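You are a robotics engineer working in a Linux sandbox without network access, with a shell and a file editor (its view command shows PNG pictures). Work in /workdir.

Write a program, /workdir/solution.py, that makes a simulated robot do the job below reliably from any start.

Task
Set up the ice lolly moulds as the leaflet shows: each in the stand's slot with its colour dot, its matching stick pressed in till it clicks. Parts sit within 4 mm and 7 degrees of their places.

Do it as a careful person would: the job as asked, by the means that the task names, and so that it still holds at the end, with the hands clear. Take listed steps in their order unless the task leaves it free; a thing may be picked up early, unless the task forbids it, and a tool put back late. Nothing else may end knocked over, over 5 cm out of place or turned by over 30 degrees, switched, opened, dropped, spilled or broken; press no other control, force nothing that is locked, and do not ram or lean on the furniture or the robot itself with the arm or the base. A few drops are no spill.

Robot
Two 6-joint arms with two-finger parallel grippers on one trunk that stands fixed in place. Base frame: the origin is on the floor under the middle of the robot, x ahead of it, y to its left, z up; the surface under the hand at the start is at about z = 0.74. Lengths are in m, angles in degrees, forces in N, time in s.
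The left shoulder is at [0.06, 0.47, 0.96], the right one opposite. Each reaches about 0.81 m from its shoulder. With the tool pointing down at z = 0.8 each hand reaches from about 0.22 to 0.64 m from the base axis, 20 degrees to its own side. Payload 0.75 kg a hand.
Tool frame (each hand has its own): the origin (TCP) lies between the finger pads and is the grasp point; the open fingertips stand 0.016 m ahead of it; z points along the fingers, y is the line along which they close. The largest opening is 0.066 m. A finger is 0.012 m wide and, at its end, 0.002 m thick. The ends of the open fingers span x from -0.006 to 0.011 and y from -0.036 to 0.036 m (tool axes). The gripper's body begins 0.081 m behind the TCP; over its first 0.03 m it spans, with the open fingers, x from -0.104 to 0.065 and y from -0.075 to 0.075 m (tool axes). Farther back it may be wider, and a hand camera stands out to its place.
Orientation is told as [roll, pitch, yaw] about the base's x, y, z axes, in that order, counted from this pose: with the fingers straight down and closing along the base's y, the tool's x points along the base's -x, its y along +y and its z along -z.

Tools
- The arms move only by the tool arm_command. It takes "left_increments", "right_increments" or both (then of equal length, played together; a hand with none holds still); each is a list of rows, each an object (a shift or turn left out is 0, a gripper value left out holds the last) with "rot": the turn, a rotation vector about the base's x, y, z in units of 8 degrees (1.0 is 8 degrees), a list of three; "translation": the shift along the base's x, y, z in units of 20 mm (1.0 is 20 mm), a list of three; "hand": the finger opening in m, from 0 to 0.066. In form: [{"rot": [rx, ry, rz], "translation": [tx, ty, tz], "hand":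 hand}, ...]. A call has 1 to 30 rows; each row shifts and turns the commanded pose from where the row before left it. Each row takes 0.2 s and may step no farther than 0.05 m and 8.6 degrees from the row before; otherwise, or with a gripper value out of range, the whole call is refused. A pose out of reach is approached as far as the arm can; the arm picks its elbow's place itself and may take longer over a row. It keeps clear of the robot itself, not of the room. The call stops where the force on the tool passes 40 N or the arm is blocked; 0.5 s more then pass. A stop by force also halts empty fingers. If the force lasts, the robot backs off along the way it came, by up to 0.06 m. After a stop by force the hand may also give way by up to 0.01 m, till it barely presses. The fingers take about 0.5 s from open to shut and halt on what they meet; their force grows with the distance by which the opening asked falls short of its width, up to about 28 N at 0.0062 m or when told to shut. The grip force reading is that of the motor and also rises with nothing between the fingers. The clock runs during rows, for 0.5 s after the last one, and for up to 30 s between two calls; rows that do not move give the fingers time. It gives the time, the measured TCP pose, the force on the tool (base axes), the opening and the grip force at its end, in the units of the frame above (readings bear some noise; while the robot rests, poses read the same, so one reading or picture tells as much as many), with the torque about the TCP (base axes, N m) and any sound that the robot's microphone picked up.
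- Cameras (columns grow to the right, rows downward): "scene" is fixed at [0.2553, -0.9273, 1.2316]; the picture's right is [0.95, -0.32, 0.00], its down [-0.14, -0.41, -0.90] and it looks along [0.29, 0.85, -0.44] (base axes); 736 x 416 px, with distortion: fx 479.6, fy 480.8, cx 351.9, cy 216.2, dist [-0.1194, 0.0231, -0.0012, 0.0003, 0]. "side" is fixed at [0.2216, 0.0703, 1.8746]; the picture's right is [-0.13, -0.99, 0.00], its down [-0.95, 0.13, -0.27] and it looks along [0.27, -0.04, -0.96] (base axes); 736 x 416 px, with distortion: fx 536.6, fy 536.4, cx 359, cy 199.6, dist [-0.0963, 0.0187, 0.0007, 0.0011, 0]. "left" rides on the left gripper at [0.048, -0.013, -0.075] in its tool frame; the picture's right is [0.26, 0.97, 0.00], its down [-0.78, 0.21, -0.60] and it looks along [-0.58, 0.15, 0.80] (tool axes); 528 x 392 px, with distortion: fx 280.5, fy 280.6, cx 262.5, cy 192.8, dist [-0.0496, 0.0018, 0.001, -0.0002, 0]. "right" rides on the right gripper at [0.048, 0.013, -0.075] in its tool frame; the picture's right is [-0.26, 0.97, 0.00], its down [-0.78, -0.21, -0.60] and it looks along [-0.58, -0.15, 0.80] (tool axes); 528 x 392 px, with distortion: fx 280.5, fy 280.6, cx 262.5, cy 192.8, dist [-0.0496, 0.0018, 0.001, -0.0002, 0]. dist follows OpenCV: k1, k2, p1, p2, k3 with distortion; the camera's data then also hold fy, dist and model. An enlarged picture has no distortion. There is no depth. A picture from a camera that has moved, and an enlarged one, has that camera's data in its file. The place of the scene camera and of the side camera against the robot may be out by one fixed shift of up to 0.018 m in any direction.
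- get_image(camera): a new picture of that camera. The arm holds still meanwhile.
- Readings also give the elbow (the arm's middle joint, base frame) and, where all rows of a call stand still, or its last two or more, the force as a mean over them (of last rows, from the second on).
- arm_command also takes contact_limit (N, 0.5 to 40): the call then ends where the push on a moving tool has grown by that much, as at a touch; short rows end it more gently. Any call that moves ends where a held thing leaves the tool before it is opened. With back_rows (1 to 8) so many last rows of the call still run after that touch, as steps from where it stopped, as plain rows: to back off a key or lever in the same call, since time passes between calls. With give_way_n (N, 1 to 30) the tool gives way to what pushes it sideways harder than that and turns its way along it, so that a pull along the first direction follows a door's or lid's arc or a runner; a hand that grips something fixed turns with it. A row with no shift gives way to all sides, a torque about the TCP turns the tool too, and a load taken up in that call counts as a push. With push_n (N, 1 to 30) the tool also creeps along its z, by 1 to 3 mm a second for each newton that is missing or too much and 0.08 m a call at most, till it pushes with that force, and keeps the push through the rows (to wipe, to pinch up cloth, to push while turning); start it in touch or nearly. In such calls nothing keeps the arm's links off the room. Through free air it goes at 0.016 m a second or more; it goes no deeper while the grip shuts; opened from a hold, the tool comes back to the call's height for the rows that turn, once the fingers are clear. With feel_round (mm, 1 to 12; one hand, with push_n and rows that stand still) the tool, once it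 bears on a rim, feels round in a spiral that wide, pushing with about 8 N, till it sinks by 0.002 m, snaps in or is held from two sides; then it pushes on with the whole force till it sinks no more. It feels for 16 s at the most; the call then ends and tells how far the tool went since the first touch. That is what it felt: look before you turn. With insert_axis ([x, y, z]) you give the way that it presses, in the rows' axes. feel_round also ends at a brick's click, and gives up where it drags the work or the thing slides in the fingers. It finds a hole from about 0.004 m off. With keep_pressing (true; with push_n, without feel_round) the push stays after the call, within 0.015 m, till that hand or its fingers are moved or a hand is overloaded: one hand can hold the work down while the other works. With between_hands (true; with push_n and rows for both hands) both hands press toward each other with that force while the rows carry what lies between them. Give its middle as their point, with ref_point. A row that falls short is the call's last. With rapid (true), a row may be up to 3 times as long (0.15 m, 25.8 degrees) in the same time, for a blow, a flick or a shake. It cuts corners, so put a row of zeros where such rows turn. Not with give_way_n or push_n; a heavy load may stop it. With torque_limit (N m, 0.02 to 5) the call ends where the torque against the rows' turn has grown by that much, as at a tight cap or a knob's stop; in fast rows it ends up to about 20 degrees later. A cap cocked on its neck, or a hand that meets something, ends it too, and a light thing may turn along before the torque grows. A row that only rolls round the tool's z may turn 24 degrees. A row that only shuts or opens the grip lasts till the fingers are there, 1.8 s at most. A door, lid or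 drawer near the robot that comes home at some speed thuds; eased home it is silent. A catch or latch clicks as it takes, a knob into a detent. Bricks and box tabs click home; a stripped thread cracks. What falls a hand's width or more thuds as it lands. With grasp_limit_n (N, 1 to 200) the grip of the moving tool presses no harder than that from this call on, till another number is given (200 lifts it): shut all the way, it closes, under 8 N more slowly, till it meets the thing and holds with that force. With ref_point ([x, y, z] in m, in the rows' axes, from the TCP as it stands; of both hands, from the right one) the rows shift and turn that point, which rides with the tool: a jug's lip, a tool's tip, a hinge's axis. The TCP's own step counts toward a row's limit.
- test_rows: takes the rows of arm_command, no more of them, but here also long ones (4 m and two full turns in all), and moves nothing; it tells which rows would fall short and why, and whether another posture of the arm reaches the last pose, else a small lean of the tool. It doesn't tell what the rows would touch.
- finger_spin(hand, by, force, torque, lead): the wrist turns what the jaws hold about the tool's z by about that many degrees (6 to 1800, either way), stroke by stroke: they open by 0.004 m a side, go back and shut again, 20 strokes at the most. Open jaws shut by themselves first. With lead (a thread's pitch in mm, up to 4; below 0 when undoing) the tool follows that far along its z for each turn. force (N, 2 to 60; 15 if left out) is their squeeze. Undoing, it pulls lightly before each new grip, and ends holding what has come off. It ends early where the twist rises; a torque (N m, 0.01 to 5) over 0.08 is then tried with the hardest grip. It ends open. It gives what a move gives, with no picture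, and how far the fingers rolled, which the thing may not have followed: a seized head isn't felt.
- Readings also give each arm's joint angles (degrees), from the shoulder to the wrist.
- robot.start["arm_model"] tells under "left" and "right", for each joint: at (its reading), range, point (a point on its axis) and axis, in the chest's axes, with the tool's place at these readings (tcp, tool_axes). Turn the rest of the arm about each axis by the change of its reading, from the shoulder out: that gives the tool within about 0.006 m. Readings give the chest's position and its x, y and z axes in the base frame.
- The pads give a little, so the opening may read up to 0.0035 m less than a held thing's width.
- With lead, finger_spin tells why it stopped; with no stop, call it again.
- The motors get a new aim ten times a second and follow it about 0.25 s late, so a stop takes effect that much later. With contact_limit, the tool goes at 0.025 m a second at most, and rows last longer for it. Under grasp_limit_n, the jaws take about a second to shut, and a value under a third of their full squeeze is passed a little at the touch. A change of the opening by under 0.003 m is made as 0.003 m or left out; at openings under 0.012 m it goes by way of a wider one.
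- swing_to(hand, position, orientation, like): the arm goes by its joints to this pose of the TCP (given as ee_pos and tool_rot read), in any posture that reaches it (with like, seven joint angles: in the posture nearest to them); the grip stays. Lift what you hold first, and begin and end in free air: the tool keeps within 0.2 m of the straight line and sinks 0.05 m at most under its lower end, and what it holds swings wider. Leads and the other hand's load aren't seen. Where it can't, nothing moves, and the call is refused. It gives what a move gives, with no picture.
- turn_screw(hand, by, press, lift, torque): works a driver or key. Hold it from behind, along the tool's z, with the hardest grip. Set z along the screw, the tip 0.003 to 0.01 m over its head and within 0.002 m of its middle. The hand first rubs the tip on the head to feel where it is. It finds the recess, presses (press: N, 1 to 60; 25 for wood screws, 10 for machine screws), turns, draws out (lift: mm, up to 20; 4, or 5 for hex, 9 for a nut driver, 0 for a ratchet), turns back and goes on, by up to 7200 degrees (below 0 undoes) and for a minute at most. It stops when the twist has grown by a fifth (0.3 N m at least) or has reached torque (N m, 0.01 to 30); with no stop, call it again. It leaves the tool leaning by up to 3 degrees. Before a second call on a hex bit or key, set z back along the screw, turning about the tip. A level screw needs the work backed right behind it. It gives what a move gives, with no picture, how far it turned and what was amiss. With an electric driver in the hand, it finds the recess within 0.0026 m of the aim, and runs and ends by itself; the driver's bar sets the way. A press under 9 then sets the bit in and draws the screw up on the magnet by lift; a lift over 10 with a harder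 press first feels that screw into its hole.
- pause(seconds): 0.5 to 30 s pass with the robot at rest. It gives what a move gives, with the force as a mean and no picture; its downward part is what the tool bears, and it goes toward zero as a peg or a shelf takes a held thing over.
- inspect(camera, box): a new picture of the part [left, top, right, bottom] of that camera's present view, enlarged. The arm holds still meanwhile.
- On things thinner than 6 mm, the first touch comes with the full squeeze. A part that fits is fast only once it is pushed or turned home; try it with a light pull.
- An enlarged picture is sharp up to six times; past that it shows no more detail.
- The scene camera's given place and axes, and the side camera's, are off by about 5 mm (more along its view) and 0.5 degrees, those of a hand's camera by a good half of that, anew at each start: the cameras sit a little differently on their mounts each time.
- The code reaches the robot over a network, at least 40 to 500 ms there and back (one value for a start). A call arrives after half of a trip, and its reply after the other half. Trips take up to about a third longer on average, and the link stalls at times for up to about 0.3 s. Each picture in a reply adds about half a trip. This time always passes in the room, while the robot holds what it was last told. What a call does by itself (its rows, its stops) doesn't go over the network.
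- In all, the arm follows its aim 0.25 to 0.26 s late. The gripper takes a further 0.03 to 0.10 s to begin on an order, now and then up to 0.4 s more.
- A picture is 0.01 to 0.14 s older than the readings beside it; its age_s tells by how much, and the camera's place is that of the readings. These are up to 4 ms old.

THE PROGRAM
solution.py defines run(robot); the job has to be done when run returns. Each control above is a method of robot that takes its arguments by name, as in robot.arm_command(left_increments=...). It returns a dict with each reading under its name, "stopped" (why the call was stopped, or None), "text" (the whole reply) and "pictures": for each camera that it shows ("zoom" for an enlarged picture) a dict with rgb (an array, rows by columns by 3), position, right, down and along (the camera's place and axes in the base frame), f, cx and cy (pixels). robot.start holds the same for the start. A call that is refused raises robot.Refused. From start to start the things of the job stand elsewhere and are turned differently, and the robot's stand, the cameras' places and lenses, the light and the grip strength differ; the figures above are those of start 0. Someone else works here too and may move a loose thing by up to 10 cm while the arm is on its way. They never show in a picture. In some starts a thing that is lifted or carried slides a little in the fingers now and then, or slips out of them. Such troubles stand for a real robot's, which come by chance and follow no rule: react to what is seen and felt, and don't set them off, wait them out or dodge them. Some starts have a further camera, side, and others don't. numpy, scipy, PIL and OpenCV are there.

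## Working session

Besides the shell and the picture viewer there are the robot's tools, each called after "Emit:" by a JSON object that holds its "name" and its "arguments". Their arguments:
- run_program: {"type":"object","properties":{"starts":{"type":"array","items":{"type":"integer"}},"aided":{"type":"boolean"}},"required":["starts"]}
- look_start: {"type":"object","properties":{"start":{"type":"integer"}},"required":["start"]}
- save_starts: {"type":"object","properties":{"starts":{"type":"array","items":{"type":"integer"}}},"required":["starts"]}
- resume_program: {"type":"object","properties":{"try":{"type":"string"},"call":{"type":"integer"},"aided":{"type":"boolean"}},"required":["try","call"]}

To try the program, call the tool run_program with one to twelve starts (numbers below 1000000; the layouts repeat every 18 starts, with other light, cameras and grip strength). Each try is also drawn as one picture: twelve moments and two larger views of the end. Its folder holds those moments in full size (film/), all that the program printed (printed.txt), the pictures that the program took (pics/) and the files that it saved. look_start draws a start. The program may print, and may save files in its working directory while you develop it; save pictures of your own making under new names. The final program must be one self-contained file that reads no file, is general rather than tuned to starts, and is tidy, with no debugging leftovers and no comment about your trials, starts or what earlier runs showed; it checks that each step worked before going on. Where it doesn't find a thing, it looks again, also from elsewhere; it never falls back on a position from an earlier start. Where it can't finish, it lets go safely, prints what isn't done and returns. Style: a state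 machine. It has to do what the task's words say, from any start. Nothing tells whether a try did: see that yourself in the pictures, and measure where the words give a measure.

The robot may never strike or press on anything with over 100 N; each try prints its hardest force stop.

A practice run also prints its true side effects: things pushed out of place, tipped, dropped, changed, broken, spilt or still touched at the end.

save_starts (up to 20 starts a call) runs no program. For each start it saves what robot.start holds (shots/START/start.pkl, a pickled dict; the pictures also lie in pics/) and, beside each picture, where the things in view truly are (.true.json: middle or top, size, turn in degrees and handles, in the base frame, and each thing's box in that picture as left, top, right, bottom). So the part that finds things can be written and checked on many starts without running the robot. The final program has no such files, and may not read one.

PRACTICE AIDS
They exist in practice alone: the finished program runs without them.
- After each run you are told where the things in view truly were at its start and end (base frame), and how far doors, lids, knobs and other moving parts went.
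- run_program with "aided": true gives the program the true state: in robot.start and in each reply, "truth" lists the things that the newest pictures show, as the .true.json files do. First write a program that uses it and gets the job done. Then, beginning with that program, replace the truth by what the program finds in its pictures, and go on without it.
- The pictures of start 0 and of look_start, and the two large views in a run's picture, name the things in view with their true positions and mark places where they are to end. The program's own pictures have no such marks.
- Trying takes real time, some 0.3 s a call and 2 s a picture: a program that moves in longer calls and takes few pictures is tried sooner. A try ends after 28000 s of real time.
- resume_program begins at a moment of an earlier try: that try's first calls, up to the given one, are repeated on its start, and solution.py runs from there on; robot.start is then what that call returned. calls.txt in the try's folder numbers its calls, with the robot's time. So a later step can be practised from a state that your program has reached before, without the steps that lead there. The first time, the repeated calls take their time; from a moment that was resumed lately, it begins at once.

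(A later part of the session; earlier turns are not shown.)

Emit:
{"name": "run_program", "arguments": {"starts": [42,43,44,45,46,47,48,49,50,51,52,53], "aided": true}}

```text
start 42: the simulator could not run this start; take another

start 43: the simulator could not run this start; take another

start 44: the program ran to its end; ended at 1168 s after 588 calls; force stops 0; side effects: none; picture: runs/030_start44/film.png
truly, at the start (base frame, m): lolly stand middle [0.48, 0.098, 0.762], turned -88.0 degrees; red lolly mould middle [0.517, 0.617, 0.777], turned 89.0 degrees; orange lolly mould middle [0.592, 0.599, 0.777], turned -7.0 degrees; yellow lolly mould middle [0.585, 0.416, 0.785], turned -24.0 degrees; green lolly mould middle [0.579, 0.256, 0.777], turned -152.0 degrees; blue lolly mould middle [0.701, 0.402, 0.754], turned 35.0 degrees; purple lolly mould middle [0.461, 0.314, 0.785], turned -155.0 degrees; red lolly stick middle [0.649, -0.213, 0.768], turned -95.0 degrees; orange lolly stick middle [0.58, -0.053, 0.76], turned 159.0 degrees; yellow lolly stick middle [0.58, -0.357, 0.76], turned 139.0 degrees; green lolly stick middle [0.409, -0.178, 0.764], turned -106.0 degrees; blue lolly stick middle [0.565, 0.117, 0.76], turned 158.0 degrees; purple lolly stick middle [0.683, -0.3, 0.76], turned -41.0 degrees; grey drainer middle [0.545, -0.2, 0.771], turned -90.0 degrees; folded orange t-shirt middle [0.505, -0.474, 0.771], turned -89.0 degrees
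truly, at the end (base frame, m): lolly stand middle [0.479, 0.098, 0.762], turned -88.0 degrees; red lolly mould middle [0.477, 0.175, 0.784], turned -88.0 degrees; orange lolly mould middle [0.483, -0.033, 0.784], turned -89.0 degrees; yellow lolly mould middle [0.48, 0.071, 0.784], turned -88.0 degrees; green lolly mould middle [0.474, 0.227, 0.784], turned -88.0 degrees; blue lolly mould middle [0.478, 0.125, 0.784], turned -88.0 degrees; purple lolly mould middle [0.481, 0.02, 0.784], turned -88.0 degrees; red lolly stick middle [0.477, 0.175, 0.817], turned -88.0 degrees; orange lolly stick middle [0.483, -0.033, 0.817], turned -89.0 degrees; yellow lolly stick middle [0.48, 0.071, 0.817], turned -88.0 degrees; green lolly stick middle [0.474, 0.227, 0.817], turned -89.0 degrees; blue lolly stick middle [0.478, 0.125, 0.817], turned -88.0 degrees; purple lolly stick middle [0.481, 0.02, 0.817], turned -88.0 degrees; folded orange t-shirt middle [0.498, -0.479, 0.771], turned -88.0 degrees; folded grey t-shirt middle [0.511, -0.472, 0.75], turned -90.0 degrees; square white board middle [0.545, 0.4, 0.744], turned -90.0 degrees
truly, parts that move: white cake box right back ear turns from 90 (shut) to 0 (open) degrees: 0 at the start, 0 to 0 on the way, 0 at the end; white cake box right lid wing turns from 90 (shut) to 0 (open) degrees: 0 at the start, 0 to 0 on the way, 0 at the end; white cake box right side turns from 90 (shut) to 0 (open) degrees: -0 at the start, -0 to -0 on the way, -0 at the end
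#523 orange stick, hand_over: it lies badly for the other hand
#588 All six moulds and sticks are in place.
#588 END 1891s gm 1/0 rm 1/0 bm 1/0 ym 1/0 pm 1/0 om 1/0 gs 1/0 rs 1/0 bs 1/0 ys 1/0 ps 1/0 os 1/0

start 45: the program ran to its end; ended at 1178 s after 641 calls; force stops 0; side effects: none; picture: runs/030_start45/film.png
truly, at the start (base frame, m): lolly stand middle [0.486, -0.053, 0.762], turned -86.0 degrees; red lolly mould middle [0.475, 0.422, 0.777], turned 96.0 degrees; orange lolly mould middle [0.371, 0.352, 0.754], turned -17.0 degrees; yellow lolly mould middle [0.61, 0.257, 0.785], turned 106.0 degrees; green lolly mould middle [0.55, 0.318, 0.785], turned 119.0 degrees; blue lolly mould middle [0.374, 0.158, 0.777], turned -51.0 degrees; purple lolly mould middle [0.508, 0.204, 0.785], turned 128.0 degrees; red lolly stick middle [0.647, -0.453, 0.76], turned -84.0 degrees; orange lolly stick middle [0.374, -0.27, 0.764], turned -100.0 degrees; yellow lolly stick middle [0.636, -0.35, 0.759], turned -148.0 degrees; green lolly stick middle [0.375, -0.404, 0.759], turned -15.0 degrees; blue lolly stick middle [0.457, -0.487, 0.76], turned -39.0 degrees; purple lolly stick middle [0.612, -0.06, 0.76], turned -115.0 degrees; grey drainer middle [0.506, -0.348, 0.771], turned -91.0 degrees; square white board middle [0.545, 0.25, 0.744], turned -90.0 degrees
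truly, at the end (base frame, m): lolly stand middle [0.485, -0.053, 0.762], turned -86.0 degrees; red lolly mould middle [0.478, 0.024, 0.784], turned 95.0 degrees; orange lolly mould middle [0.496, -0.182, 0.784], turned -85.0 degrees; yellow lolly mould middle [0.488, -0.079, 0.784], turned 94.0 degrees; green lolly mould middle [0.475, 0.076, 0.784], turned 94.0 degrees; blue lolly mould middle [0.483, -0.027, 0.784], turned -86.0 degrees; purple lolly mould middle [0.492, -0.13, 0.784], turned 94.0 degrees; red lolly stick middle [0.478, 0.024, 0.817], turned 94.0 degrees; orange lolly stick middle [0.496, -0.182, 0.817], turned 95.0 degrees; yellow lolly stick middle [0.488, -0.079, 0.817], turned 94.0 degrees; green lolly stick middle [0.475, 0.076, 0.817], turned 94.0 degrees; blue lolly stick middle [0.483, -0.027, 0.817], turned -87.0 degrees; purple lolly stick middle [0.492, -0.13, 0.817], turned 95.0 degrees; grey drainer middle [0.506, -0.348, 0.771], turned -91.0 degrees; white cake box right side middle [0.368, 0.599, 0.741], turned to -0.0 degrees (shut 90.0, open 0.0); white cake box right front ear middle [0.261, 0.599, 0.741], turned to -0.0 degrees (shut 90.0, open 0.0)
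truly, parts that move: white cake box right side turns from 90 (shut) to 0 (open) degrees: -0 at the start, -0 to -0 on the way, -0 at the end; white cake box right front ear turns from 90 (shut) to 0 (open) degrees: -0 at the start, -0 to -0 on the way, -0 at the end; white cake box right back ear turns from 90 (shut) to 0 (open) degrees: 0 at the start, 0 to 0 on the way, 0 at the end; white cake box right lid wing turns from 90 (shut) to 0 (open) degrees: 0 at the start, 0 to 0 on the way, 0 at the end
#641 All six moulds and sticks are in place.
#641 END 1893s gm 1/0 rm 2/0 bm 0/0 ym 1/0 pm 2/0 om 2/0 gs 1/0 rs 2/0 bs 1/0 ys 1/0 ps 2/0 os 2/0

start 46: the program ran to its end; ended at 1193 s after 581 calls; force stops 0; side effects: none; picture: runs/030_start46/film.png
truly, at the start (base frame, m): lolly stand middle [0.46, 0.049, 0.762], turned -87.0 degrees; red lolly mould middle [0.608, 0.522, 0.777], turned 144.0 degrees; orange lolly mould middle [0.469, 0.501, 0.754], turned 143.0 degrees; yellow lolly mould middle [0.346, 0.239, 0.777], turned -17.0 degrees; green lolly mould middle [0.605, 0.358, 0.785], turned -127.0 degrees; blue lolly mould middle [0.379, 0.293, 0.754], turned -38.0 degrees; purple lolly mould middle [0.646, 0.204, 0.777], turned 162.0 degrees; red lolly stick middle [0.44, -0.192, 0.768], turned -72.0 degrees; orange lolly stick middle [0.683, -0.311, 0.76], turned -58.0 degrees; yellow lolly stick middle [0.617, -0.072, 0.76], turned -38.0 degrees; green lolly stick middle [0.387, -0.087, 0.759], turned 36.0 degrees; blue lolly stick middle [0.442, -0.379, 0.759], turned 107.0 degrees; purple lolly stick middle [0.518, -0.393, 0.76], turned 166.0 degrees; grey drainer middle [0.526, -0.247, 0.771], turned -87.0 degrees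; square white board middle [0.545, 0.35, 0.744], turned -90.0 degrees; folded orange t-shirt middle [0.501, -0.524, 0.771], turned -86.0 degrees
truly, at the end (base frame, m): lolly stand middle [0.462, 0.048, 0.762], turned -87.0 degrees; red lolly mould middle [0.458, 0.126, 0.784], turned 93.0 degrees; orange lolly mould middle [0.469, -0.081, 0.784], turned -87.0 degrees; yellow lolly mould middle [0.464, 0.022, 0.784], turned -87.0 degrees; green lolly mould middle [0.455, 0.178, 0.784], turned -87.0 degrees; blue lolly mould middle [0.461, 0.074, 0.784], turned 93.0 degrees; purple lolly mould middle [0.466, -0.03, 0.784], turned 93.0 degrees; red lolly stick middle [0.458, 0.126, 0.817], turned 93.0 degrees; orange lolly stick middle [0.469, -0.081, 0.817], turned 94.0 degrees; yellow lolly stick middle [0.464, 0.022, 0.817], turned 93.0 degrees; green lolly stick middle [0.455, 0.178, 0.817], turned -87.0 degrees; blue lolly stick middle [0.461, 0.074, 0.817], turned 93.0 degrees; purple lolly stick middle [0.466, -0.03, 0.817], turned 93.0 degrees; folded orange t-shirt middle [0.501, -0.524, 0.771], turned -86.0 degrees; folded grey t-shirt middle [0.513, -0.517, 0.75], turned -88.0 degrees; square white board middle [0.545, 0.35, 0.744], turned -90.0 degrees
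truly, parts that move: white cake box right side turns from 90 (shut) to 0 (open) degrees: -0 at the start, -0 to -0 on the way, -0 at the end; white cake box right front ear turns from 90 (shut) to 0 (open) degrees: -0 at the start, -0 to -0 on the way, -0 at the end; white cake box right lid wing turns from 90 (shut) to 0 (open) degrees: 0 at the start, 0 to 0 on the way, 0 at the end; white cake box right back ear turns from 90 (shut) to 0 (open) degrees: 0 at the start, 0 to 0 on the way, 0 at the end
#581 All six moulds and sticks are in place.
#581 END 1883s gm 0/0 rm 0/0 bm 0/0 ym 1/0 pm 0/0 om 1/0 gs 1/0 rs 1/0 bs 1/0 ys 1/0 ps 1/0 os 1/0

start 47: the program ran to its end; ended at 1281 s after 618 calls; force stops 0; side effects: none; picture: runs/030_start47/film.png
truly, at the start (base frame, m): lolly stand middle [0.47, -0.045, 0.762], turned -91.0 degrees; red lolly mould middle [0.34, 0.273, 0.777], turned 139.0 degrees; orange lolly mould middle [0.468, 0.228, 0.785], turned 166.0 degrees; yellow lolly mould middle [0.499, 0.351, 0.785], turned 139.0 degrees; green lolly mould middle [0.78, 0.233, 0.777], turned -131.0 degrees; blue lolly mould middle [0.605, 0.112, 0.777], turned -90.0 degrees; purple lolly mould middle [0.702, 0.338, 0.777], turned 170.0 degrees; red lolly stick middle [0.36, -0.364, 0.76], turned -164.0 degrees; orange lolly stick middle [0.374, -0.222, 0.76], turned 16.0 degrees; yellow lolly stick middle [0.648, -0.283, 0.764], turned 66.0 degrees; green lolly stick middle [0.597, -0.482, 0.76], turned -129.0 degrees; blue lolly stick middle [0.555, -0.182, 0.76], turned 66.0 degrees; purple lolly stick middle [0.64, -0.381, 0.759], turned 179.0 degrees; grey drainer middle [0.513, -0.346, 0.771], turned -91.0 degrees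; square white board middle [0.536, 0.269, 0.744], turned -86.0 degrees; lolly leaflet middle [0.788, -0.084, 0.873], turned -85.0 degrees
truly, at the end (base frame, m): lolly stand middle [0.471, -0.045, 0.762], turned -91.0 degrees; red lolly mould middle [0.472, 0.033, 0.784], turned 89.0 degrees; orange lolly mould middle [0.469, -0.175, 0.784], turned 89.0 degrees; yellow lolly mould middle [0.471, -0.071, 0.784], turned 89.0 degrees; green lolly mould middle [0.474, 0.084, 0.784], turned -91.0 degrees; blue lolly mould middle [0.472, -0.019, 0.784], turned -91.0 degrees; purple lolly mould middle [0.47, -0.122, 0.784], turned 89.0 degrees; red lolly stick middle [0.472, 0.033, 0.817], turned -91.0 degrees; orange lolly stick middle [0.469, -0.175, 0.817], turned -91.0 degrees; yellow lolly stick middle [0.471, -0.071, 0.817], turned -91.0 degrees; green lolly stick middle [0.474, 0.084, 0.817], turned -91.0 degrees; blue lolly stick middle [0.472, -0.019, 0.817], turned -91.0 degrees; purple lolly stick middle [0.47, -0.122, 0.817], turned 89.0 degrees; grey drainer middle [0.513, -0.346, 0.771], turned -91.0 degrees; white cake box right side middle [0.368, 0.599, 0.741], turned to -0.0 degrees (shut 90.0, open 0.0); white cake box right front ear middle [0.261, 0.6, 0.741], turned to -0.0 degrees (shut 90.0, open 0.0)
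truly, parts that move: white cake box right lid wing turns from 90 (shut) to 0 (open) degrees: 0 at the start, 0 to 0 on the way, 0 at the end; white cake box right side turns from 90 (shut) to 0 (open) degrees: -0 at the start, -0 to -0 on the way, -0 at the end; white cake box right front ear turns from 90 (shut) to 0 (open) degrees: -0 at the start, -0 to -0 on the way, -0 at the end; white cake box right back ear turns from 90 (shut) to 0 (open) degrees: 0 at the start, 0 to 0 on the way, 0 at the end
#618 All six moulds and sticks are in place.
#618 END 1944s gm 1/0 rm 0/0 bm 1/0 ym 0/0 pm 1/0 om 0/0 gs 1/0 rs 1/0 bs 1/0 ys 1/0 ps 1/0 os 1/0

start 48: the simulator could not run this start; take another

start 49: the simulator could not run this start; take another

start 50: the program ran to its end; ended at 1530 s after 648 calls; force stops 0; side effects: none; picture: runs/030_start50/film.png
truly, at the start (base frame, m): lolly stand middle [0.469, 0.105, 0.762], turned -89.0 degrees; red lolly mould middle [0.496, 0.537, 0.777], turned -108.0 degrees; orange lolly mould middle [0.598, 0.252, 0.777], turned 135.0 degrees; yellow lolly mould middle [0.626, 0.569, 0.777], turned -70.0 degrees; green lolly mould middle [0.645, 0.491, 0.785], turned -25.0 degrees; blue lolly mould middle [0.375, 0.516, 0.754], turned -6.0 degrees; purple lolly mould middle [0.473, 0.363, 0.785], turned 179.0 degrees; red lolly stick middle [0.547, -0.353, 0.759], turned 145.0 degrees; orange lolly stick middle [0.365, -0.001, 0.76], turned 153.0 degrees; yellow lolly stick middle [0.434, -0.293, 0.768], turned -71.0 degrees; green lolly stick middle [0.678, -0.234, 0.76], turned -39.0 degrees; blue lolly stick middle [0.596, 0.01, 0.76], turned -137.0 degrees; purple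 lolly stick middle [0.616, -0.368, 0.76], turned -97.0 degrees; grey drainer middle [0.54, -0.212, 0.771], turned -93.0 degrees; square white board middle [0.545, 0.4, 0.744], turned -90.0 degrees
truly, at the end (base frame, m): lolly stand middle [0.469, 0.104, 0.762], turned -89.0 degrees; red lolly mould middle [0.469, 0.181, 0.784], turned 91.0 degrees; orange lolly mould middle [0.47, -0.026, 0.784], turned 91.0 degrees; yellow lolly mould middle [0.47, 0.077, 0.784], turned -89.0 degrees; green lolly mould middle [0.468, 0.233, 0.784], turned -89.0 degrees; blue lolly mould middle [0.47, 0.129, 0.784], turned 90.0 degrees; purple lolly mould middle [0.469, 0.025, 0.784], turned 91.0 degrees; red lolly stick middle [0.469, 0.181, 0.817], turned -89.0 degrees; orange lolly stick middle [0.47, -0.026, 0.817], turned 91.0 degrees; yellow lolly stick middle [0.47, 0.077, 0.817], turned -90.0 degrees; green lolly stick middle [0.468, 0.233, 0.817], turned -89.0 degrees; blue lolly stick middle [0.47, 0.129, 0.817], turned 90.0 degrees; purple lolly stick middle [0.469, 0.025, 0.817], turned -89.0 degrees; folded orange t-shirt middle [0.488, -0.485, 0.771], turned -91.0 degrees; folded grey t-shirt middle [0.498, -0.483, 0.75], turned -94.0 degrees; square white board middle [0.545, 0.4, 0.744], turned -90.0 degrees
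truly, parts that move: white cake box right lid wing turns from 90 (shut) to 0 (open) degrees: 0 at the start, 0 to 0 on the way, 0 at the end; white cake box right back ear turns from 90 (shut) to 0 (open) degrees: 0 at the start, 0 to 0 on the way, 0 at the end; white cake box right side turns from 90 (shut) to 0 (open) degrees: -0 at the start, -0 to -0 on the way, -0 at the end; white cake box right front ear turns from 90 (shut) to 0 (open) degrees: -0 at the start, -0 to -0 on the way, -0 at the end
#364 red stick, hand_over: it lies badly for the other hand
#421 blue stick, approach: it does not lie as expected
#648 All six moulds and sticks are in place.
#648 END 2081s gm 2/0 rm 2/0 bm 2/0 ym 1/0 pm 2/0 om 1/0 gs 2/0 rs 2/0 bs 2/0 ys 1/0 ps 2/0 os 1/0

start 51: the program ran to its end; ended at 1205 s after 589 calls; force stops 0; side effects: none; picture: runs/030_start51/film.png
truly, at the start (base frame, m): lolly stand middle [0.478, 0.106, 0.762], turned -92.0 degrees; red lolly mould middle [0.403, 0.495, 0.777], turned -49.0 degrees; orange lolly mould middle [0.615, 0.474, 0.785], turned -176.0 degrees; yellow lolly mould middle [0.357, 0.323, 0.777], turned -139.0 degrees; green lolly mould middle [0.734, 0.552, 0.777], turned -133.0 degrees; blue lolly mould middle [0.476, 0.323, 0.785], turned 100.0 degrees; purple lolly mould middle [0.534, 0.502, 0.785], turned -160.0 degrees; red lolly stick middle [0.392, -0.176, 0.76], turned 95.0 degrees; orange lolly stick middle [0.673, -0.303, 0.759], turned -156.0 degrees; yellow lolly stick middle [0.413, -0.314, 0.76], turned 96.0 degrees; green lolly stick middle [0.68, -0.182, 0.76], turned -8.0 degrees; blue lolly stick middle [0.612, 0.124, 0.76], turned 37.0 degrees; purple lolly stick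 middle [0.523, -0.35, 0.77], turned -177.0 degrees; grey drainer middle [0.537, -0.201, 0.771], turned -93.0 degrees; square white board middle [0.545, 0.4, 0.744], turned -90.0 degrees
truly, at the end (base frame, m): lolly stand middle [0.478, 0.106, 0.762], turned -92.0 degrees; red lolly mould middle [0.481, 0.184, 0.784], turned -93.0 degrees; orange lolly mould middle [0.473, -0.025, 0.784], turned 88.0 degrees; yellow lolly mould middle [0.477, 0.08, 0.784], turned 87.0 degrees; green lolly mould middle [0.483, 0.235, 0.784], turned 88.0 degrees; blue lolly mould middle [0.479, 0.132, 0.784], turned 87.0 degrees; purple lolly mould middle [0.475, 0.027, 0.784], turned 88.0 degrees; red lolly stick middle [0.481, 0.184, 0.817], turned -93.0 degrees; orange lolly stick middle [0.473, -0.025, 0.817], turned -93.0 degrees; yellow lolly stick middle [0.477, 0.08, 0.817], turned 88.0 degrees; green lolly stick middle [0.483, 0.235, 0.817], turned -92.0 degrees; blue lolly stick middle [0.479, 0.132, 0.817], turned -93.0 degrees; purple lolly stick middle [0.475, 0.027, 0.817], turned -92.0 degrees; folded orange t-shirt middle [0.505, -0.475, 0.771], turned -89.0 degrees; folded grey t-shirt middle [0.515, -0.47, 0.75], turned -91.0 degrees; square white board middle [0.545, 0.4, 0.744], turned -90.0 degrees
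truly, parts that move: white cake box right lid wing turns from 90 (shut) to 0 (open) degrees: 0 at the start, 0 to 0 on the way, 0 at the end; white cake box right back ear turns from 90 (shut) to 0 (open) degrees: 0 at the start, 0 to 0 on the way, 0 at the end; white cake box lid flap turns from 90 (shut) to 0 (open) degrees: 0 at the start, 0 to 0 on the way, 0 at the end; white cake box right side turns from 90 (shut) to 0 (open) degrees: -0 at the start, -0 to -0 on the way, -0 at the end
#223 green stick, grasp: stopped in row 6 (right hand): the held thing left the tool; the commanded pose is now the measured one
#465 purple stick, approach: it does not lie as expected
#589 All six moulds and sticks are in place.
#589 END 1896s gm 1/0 rm 0/0 bm 0/0 ym 0/0 pm 1/0 om 1/0 gs 1/0 rs 1/0 bs 1/0 ys 1/0 ps 1/0 os 1/0

start 52: the simulator could not run this start; take another

start 53: the program ran to its end; ended at 1010 s after 517 calls; force stops 0; side effects: none; picture: runs/030_start53/film.png
truly, at the start (base frame, m): lolly stand middle [0.502, 0.105, 0.762], turned -96.0 degrees; red lolly mould middle [0.378, 0.306, 0.777], turned 180.0 degrees; orange lolly mould middle [0.462, 0.326, 0.785], turned -123.0 degrees; yellow lolly mould middle [0.511, 0.469, 0.785], turned 67.0 degrees; green lolly mould middle [0.666, 0.554, 0.777], turned 48.0 degrees; blue lolly mould middle [0.651, 0.353, 0.785], turned -81.0 degrees; purple lolly mould middle [0.309, 0.38, 0.777], turned 66.0 degrees; red lolly stick middle [0.41, -0.257, 0.768], turned -10.0 degrees; orange lolly stick middle [0.602, -0.193, 0.768], turned 102.0 degrees; yellow lolly stick middle [0.486, -0.334, 0.76], turned -177.0 degrees; green lolly stick middle [0.368, -0.145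, 0.76], turned 87.0 degrees; blue lolly stick middle [0.397, 0.006, 0.76], turned -91.0 degrees; purple lolly stick middle [0.593, 0.053, 0.76], turned -1.0 degrees; square white board middle [0.545, 0.4, 0.744], turned -90.0 degrees; grey drainer middle [0.51, -0.195, 0.771], turned -89.0 degrees
truly, at the end (base frame, m): lolly stand middle [0.501, 0.105, 0.762], turned -96.0 degrees; red lolly mould middle [0.509, 0.182, 0.784], turned 84.0 degrees; orange lolly mould middle [0.486, -0.024, 0.784], turned -98.0 degrees; yellow lolly mould middle [0.497, 0.078, 0.784], turned -96.0 degrees; green lolly mould middle [0.516, 0.234, 0.784], turned 83.0 degrees; blue lolly mould middle [0.504, 0.13, 0.784], turned -96.0 degrees; purple lolly mould middle [0.493, 0.028, 0.784], turned 84.0 degrees; red lolly stick middle [0.509, 0.182, 0.817], turned -96.0 degrees; orange lolly stick middle [0.486, -0.024, 0.817], turned -99.0 degrees; yellow lolly stick middle [0.497, 0.078, 0.817], turned -96.0 degrees; green lolly stick middle [0.516, 0.234, 0.817], turned -97.0 degrees; blue lolly stick middle [0.504, 0.13, 0.817], turned 84.0 degrees; purple lolly stick middle [0.493, 0.028, 0.817], turned 84.0 degrees; folded orange t-shirt middle [0.473, -0.47, 0.771], turned -88.0 degrees; folded grey t-shirt middle [0.483, -0.465, 0.75], turned -91.0 degrees; square white board middle [0.545, 0.4, 0.744], turned -90.0 degrees
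truly, parts that move: white cake box right lid wing turns from 90 (shut) to 0 (open) degrees: 0 at the start, 0 to 0 on the way, 0 at the end; white cake box right back ear turns from 90 (shut) to 0 (open) degrees: 0 at the start, 0 to 0 on the way, 0 at the end
#517 All six moulds and sticks are in place.
#517 END 1708s gm 1/0 rm 1/0 bm 1/0 ym 2/0 pm 1/0 om 1/0 gs 2/0 rs 1/0 bs 1/0 ys 2/0 ps 1/0 os 2/0
```

```bash
cd /workdir; ls -d runs/030*; for s in 42 43 48 49 52; do echo == $s; ls runs/030_start$s 2>/dev/null | head -30 | tr '\n' ' '; tail -n 3 runs/030_start$s/trace.txt 2>/dev/null | cut -c1-160; done; df -h /workdir | tail -1; free -m
```

```text
runs/030_start42
runs/030_start43
runs/030_start44
runs/030_start45
runs/030_start46
runs/030_start47
runs/030_start48
runs/030_start49
runs/030_start50
runs/030_start51
runs/030_start52
runs/030_start53
== 42
pics printed.txt solution.py trace.txt [0 0s] survey
== 43
pics printed.txt solution.py trace.txt [0 0s] survey
== 48
pics printed.txt solution.py trace.txt [0 0s] survey
== 49
pics printed.txt solution.py trace.txt [0 0s] survey
== 52
pics printed.txt solution.py trace.txt [0 0s] survey
/dev/vda        252G   20G   62G  25% /
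               total        used        free      shared  buff/cache   available
Mem:            3984         340        2959          13         924        3643
Swap:              0           0           0
```

```bash
cd /workdir; grep -B9 -A3 "lies badly" runs/030_start44/trace.txt | cut -c1-170; echo; grep -B9 -A3 "lies badly" runs/030_start50/trace.txt | cut -c1-170; echo; grep -B3 -A8 "not lie as" runs/030_start50/trace.txt | cut -c1-170; echo;  grep -B3 -A8 "not lie as" runs/030_start51/trace.txt | cut -c1-170
```

```text
     recognised #505 ok s0.98 n265 L317 fits2 [ 1.4  1.2 -3.1 -0.1  0.5 -0.6] [-0.87]
[506 1737s] grasp orange stick left blade c2.1 g0.0 w11 l80 wl29 gap18 [372, -68, 760] 109 -92 true [372, -66, 760] 109 90
     still_there #507 ok s0.98 n237 L205 fits1 [-0.  -0.1 -0.   0.1  0.2 -0.3] 
[516 1749s] carry left o10.1 l80 F[-0.6, 1.2, -3.2] [373, -70, 822] 109 -92 true [373, -68, 823] 109 89
     seen_in_hand #517 ok s0.98 n292 L154 fits1 [ 0.1  0.2  0.2 -0.2  0.2  0.3] 
[517 1750s] hand_over left o10.1 l80 F[-0.6, 1.2, -3.2] [373, -70, 823] 109 -91 true [373, -68, 823] 109 89
     seen_in_hand #519 ok s0.97 n282 L156 fits1 [-0.1 -0.   0.2 -0.4 -0.1 -0.1] 
     seen_in_hand #521 ok s0.92 n131 L214 fits1 [-1.9  1.1  1.1 -0.   0.7 -0.8] 
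     seen_in_hand #523 ok s0.80 n151 L206 fits23 [ 0.5  0.   0.2 -0.3  0.  -0.2] 
orange stick, hand_over: it lies badly for the other hand
[523 1768s] recover left o10.1 l79 F[-0.9, 0.2, 2.0] [310, -81, 866] 64 75 true [310, -78, 867] 64 77
[524 1773s] carry left o10.1 l79 F[-0.2, 1.0, 0.7] [310, -80, 864] 63 75 true [310, -78, 867] 64 77
     seen_in_hand #525 ok s0.98 n277 L155 fits1 [ 1.4 -1.2 -1.3  0.2 -0.6  0.8] 

[345 1460s] approach red stick right blade c4.7 g1.0 w11 l90 wl10 gap4 [549, -351, 759] 100 -34 true [547, -353, 759] 98 145
     recognised #348 ok s0.95 n230 L312 fits2 [ 0.6 -0.4  1.4  0.2  2.7 -0.4] [-0.65]
[349 1469s] grasp red stick right blade c5.0 g1.0 w11 l90 wl8 gap3 [549, -352, 760] 98 -44 true [547, -353, 759] 98 145
     still_there #350 ok s0.98 n221 L249 fits1 [ 0.1 -0.5 -0.1  0.1 -0.2  0.2] 
[359 1484s] carry right o10.0 l90 F[8.5, 2.7, -1.8] [536, -351, 820] 98 -43 true [533, -353, 820] 97 145
     seen_in_hand #360 ok s0.93 n110 L100 fits1 [-1.   0.1  0.1  1.3 -0.7 -0.8] 
[360 1486s] hand_over right o10.0 l89 F[8.5, 2.7, -1.8] [534, -352, 820] 97 -35 true [533, -353, 820] 97 145
     seen_in_hand #362 ok s0.98 n116 L100 fits1 [ 0.2 -0.3 -0.3 -0.9  0.9  1. ] 
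     seen_in_hand #364 ok s0.98 n152 L216 fits1 [-2.   1.3  3.   0.8 -0.3  3.4] 
red stick, hand_over: it lies badly for the other hand
[364 1498s] recover right o10.0 l90 F[0.4, 0.7, 1.5] [306, -78, 871] 69 137 true [307, -81, 870] 66 -44
[365 1500s] carry right o10.0 l90 F[-0.3, 1.1, 2.0] [305, -78, 869] 70 137 true [307, -81, 869] 66 -44
     seen_in_hand #366 ok s0.95 n110 L100 fits1 [ 2.  -1.2 -3.  -0.8  0.2 -3.5] 

[418 1615s] choose after blue stick [372, 139, 764] 109 -119 true [376, 142, 767] 115 150
[418 1616s] approach blue stick right blade c1.2 g0.0 w11 l135 wl26 gap19 [372, 139, 764] 109 -119 true [376, 142, 767] 115 150
     recognised #421 NO s0.26 n59 L217 fits1  []
blue stick, approach: it does not lie as expected
[421 1622s] recover
[422 1624s] choose after blue stick None true [376, 142, 767] 115 150
[422 1624s] search
     study blue stick [374. 142. 766.] True [374, 143, 767] 115 150 true [376, 142, 767] 115 150 # 460
[460 1690s] choose after blue stick [374, 143, 767] 115 150 true [376, 142, 767] 115 150
[460 1691s] approach blue stick right blade c1.2 g0.0 w3 l145 wl30 gap20 [374, 143, 767] 115 150 true [376, 142, 767] 115 150
     recognised #463 ok s0.94 n176 L250 fits2 [-0.1 -0.7  0.1  0.1 -0.1  0.3] [0.78]
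[464 1704s] grasp blue stick right blade c1.2 g0.0 w3 l145 wl30 gap20 [374, 142, 767] 115 150 true [376, 142, 767] 115 150

[462 1646s] choose after yellow stick [482, 77, 816] 1 -92 true [477, 80, 817] 0 88
[462 1648s] approach purple stick right handle c5.8 g1.0 w22 l45 wl9 gap6 [525, -350, 772] 53 -86 true [523, -351, 770] 55 -180
     recognised #465 NO s0.51 n68 L167 fits1  []
purple stick, approach: it does not lie as expected
[465 1654s] recover
[466 1655s] choose after purple stick None true [523, -351, 770] 55 -180
[466 1655s] search
     study purple stick [ 522. -350.  774.] True [526, -352, 771] 59 5 true [523, -351, 770] 55 -180 # 502
[502 1717s] choose after purple stick [526, -352, 771] 59 5 true [523, -351, 770] 55 -180
[502 1721s] approach purple stick right handle c10.7 g1.6 w12 l55 wl5 gap2 [526, -352, 771] 59 5 true [523, -351, 770] 55 -180
     recognised #505 ok s0.96 n92 L169 fits2 [ 2.9 -1.  -0.1 -2.9 -0.4 -4.3] [-0.07]
[506 1736s] grasp purple stick right handle c10.4 g1.0 w10 l55 wl3 gap2 [529, -352, 771] 56 1 true [523, -351, 770] 55 -180
```

```bash
cd /workdir; for s in 42 43 48 49 52; do echo == $s; cat runs/030_start$s/printed.txt | head -5; ls -la --time-style=full-iso runs/030_start$s runs/030_start$s/pics | cut -c24-120 | head -20; done 2>&1 | head -60; ls -la --time-style=full-iso runs/030_start44/pics | head -8 | cut -c24-120
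```

```text
== 42


nt   4096 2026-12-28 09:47:13.549479526 +0000 .
nt   4096 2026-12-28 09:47:43.461480788 +0000 ..
nt   4096 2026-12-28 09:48:11.629481976 +0000 .link
nt   4096 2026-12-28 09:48:11.621481976 +0000 pics
nt      0 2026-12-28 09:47:13.014394734 +0000 printed.txt
nt 128556 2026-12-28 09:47:12.714951519 +0000 solution.py
nt     14 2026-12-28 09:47:13.555426101 +0000 trace.txt



t   4096 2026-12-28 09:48:11.621481976 +0000 .
t   4096 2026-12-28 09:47:13.549479526 +0000 ..
t    272 1970-01-01 00:00:00.000000000 +0000 000_left.json
t 256821 1970-01-01 00:00:00.000000000 +0000 000_left.png
t    277 1970-01-01 00:00:00.000000000 +0000 000_right.json
t 287489 1970-01-01 00:00:00.000000000 +0000 000_right.png
t    277 1970-01-01 00:00:00.000000000 +0000 000_scene.json
t 429499 1970-01-01 00:00:00.000000000 +0000 000_scene.png
== 43


nt   4096 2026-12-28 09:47:12.569479485 +0000 .
nt   4096 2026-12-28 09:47:43.461480788 +0000 ..
nt   4096 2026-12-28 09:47:59.244193070 +0000 .link
nt   4096 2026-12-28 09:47:59.243507309 +0000 pics
nt      0 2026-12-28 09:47:11.993479461 +0000 printed.txt
nt 128556 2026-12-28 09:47:11.651859959 +0000 solution.py
nt     14 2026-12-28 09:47:12.574122579 +0000 trace.txt



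t   4096 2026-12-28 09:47:59.243507309 +0000 .
t   4096 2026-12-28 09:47:12.569479485 +0000 ..
t    275 1970-01-01 00:00:00.000000000 +0000 000_left.json
t 258565 1970-01-01 00:00:00.000000000 +0000 000_left.png
t    278 1970-01-01 00:00:00.000000000 +0000 000_right.json
t 315087 1970-01-01 00:00:00.000000000 +0000 000_right.png
t    277 1970-01-01 00:00:00.000000000 +0000 000_scene.json
t 450279 1970-01-01 00:00:00.000000000 +0000 000_scene.png
== 48


nt   4096 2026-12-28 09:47:25.857480045 +0000 .
nt   4096 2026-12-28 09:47:43.461480788 +0000 ..
nt   4096 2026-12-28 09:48:17.657482230 +0000 .link
nt   4096 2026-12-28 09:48:17.640445948 +0000 pics
nt      0 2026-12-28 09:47:25.312555760 +0000 printed.txt
nt 128556 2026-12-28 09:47:24.983917465 +0000 solution.py
nt     14 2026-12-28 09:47:25.860097181 +0000 trace.txt



t   4096 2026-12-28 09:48:17.640445948 +0000 .
t   4096 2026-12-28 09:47:25.857480045 +0000 ..
t    274 1970-01-01 00:00:00.000000000 +0000 000_left.json
t 307489 1970-01-01 00:00:00.000000000 +0000 000_left.png
t    275 1970-01-01 00:00:00.000000000 +0000 000_right.json

t  12288 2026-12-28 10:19:06.817560225 +0000 .
t   4096 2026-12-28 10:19:29.133561166 +0000 ..
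t    275 1970-01-01 00:00:00.000000000 +0000 000_left.json
t 297685 1970-01-01 00:00:00.000000000 +0000 000_left.png
t    278 1970-01-01 00:00:00.000000000 +0000 000_right.json
t 316047 1970-01-01 00:00:00.000000000 +0000 000_right.png
t    277 1970-01-01 00:00:00.000000000 +0000 000_scene.json
```

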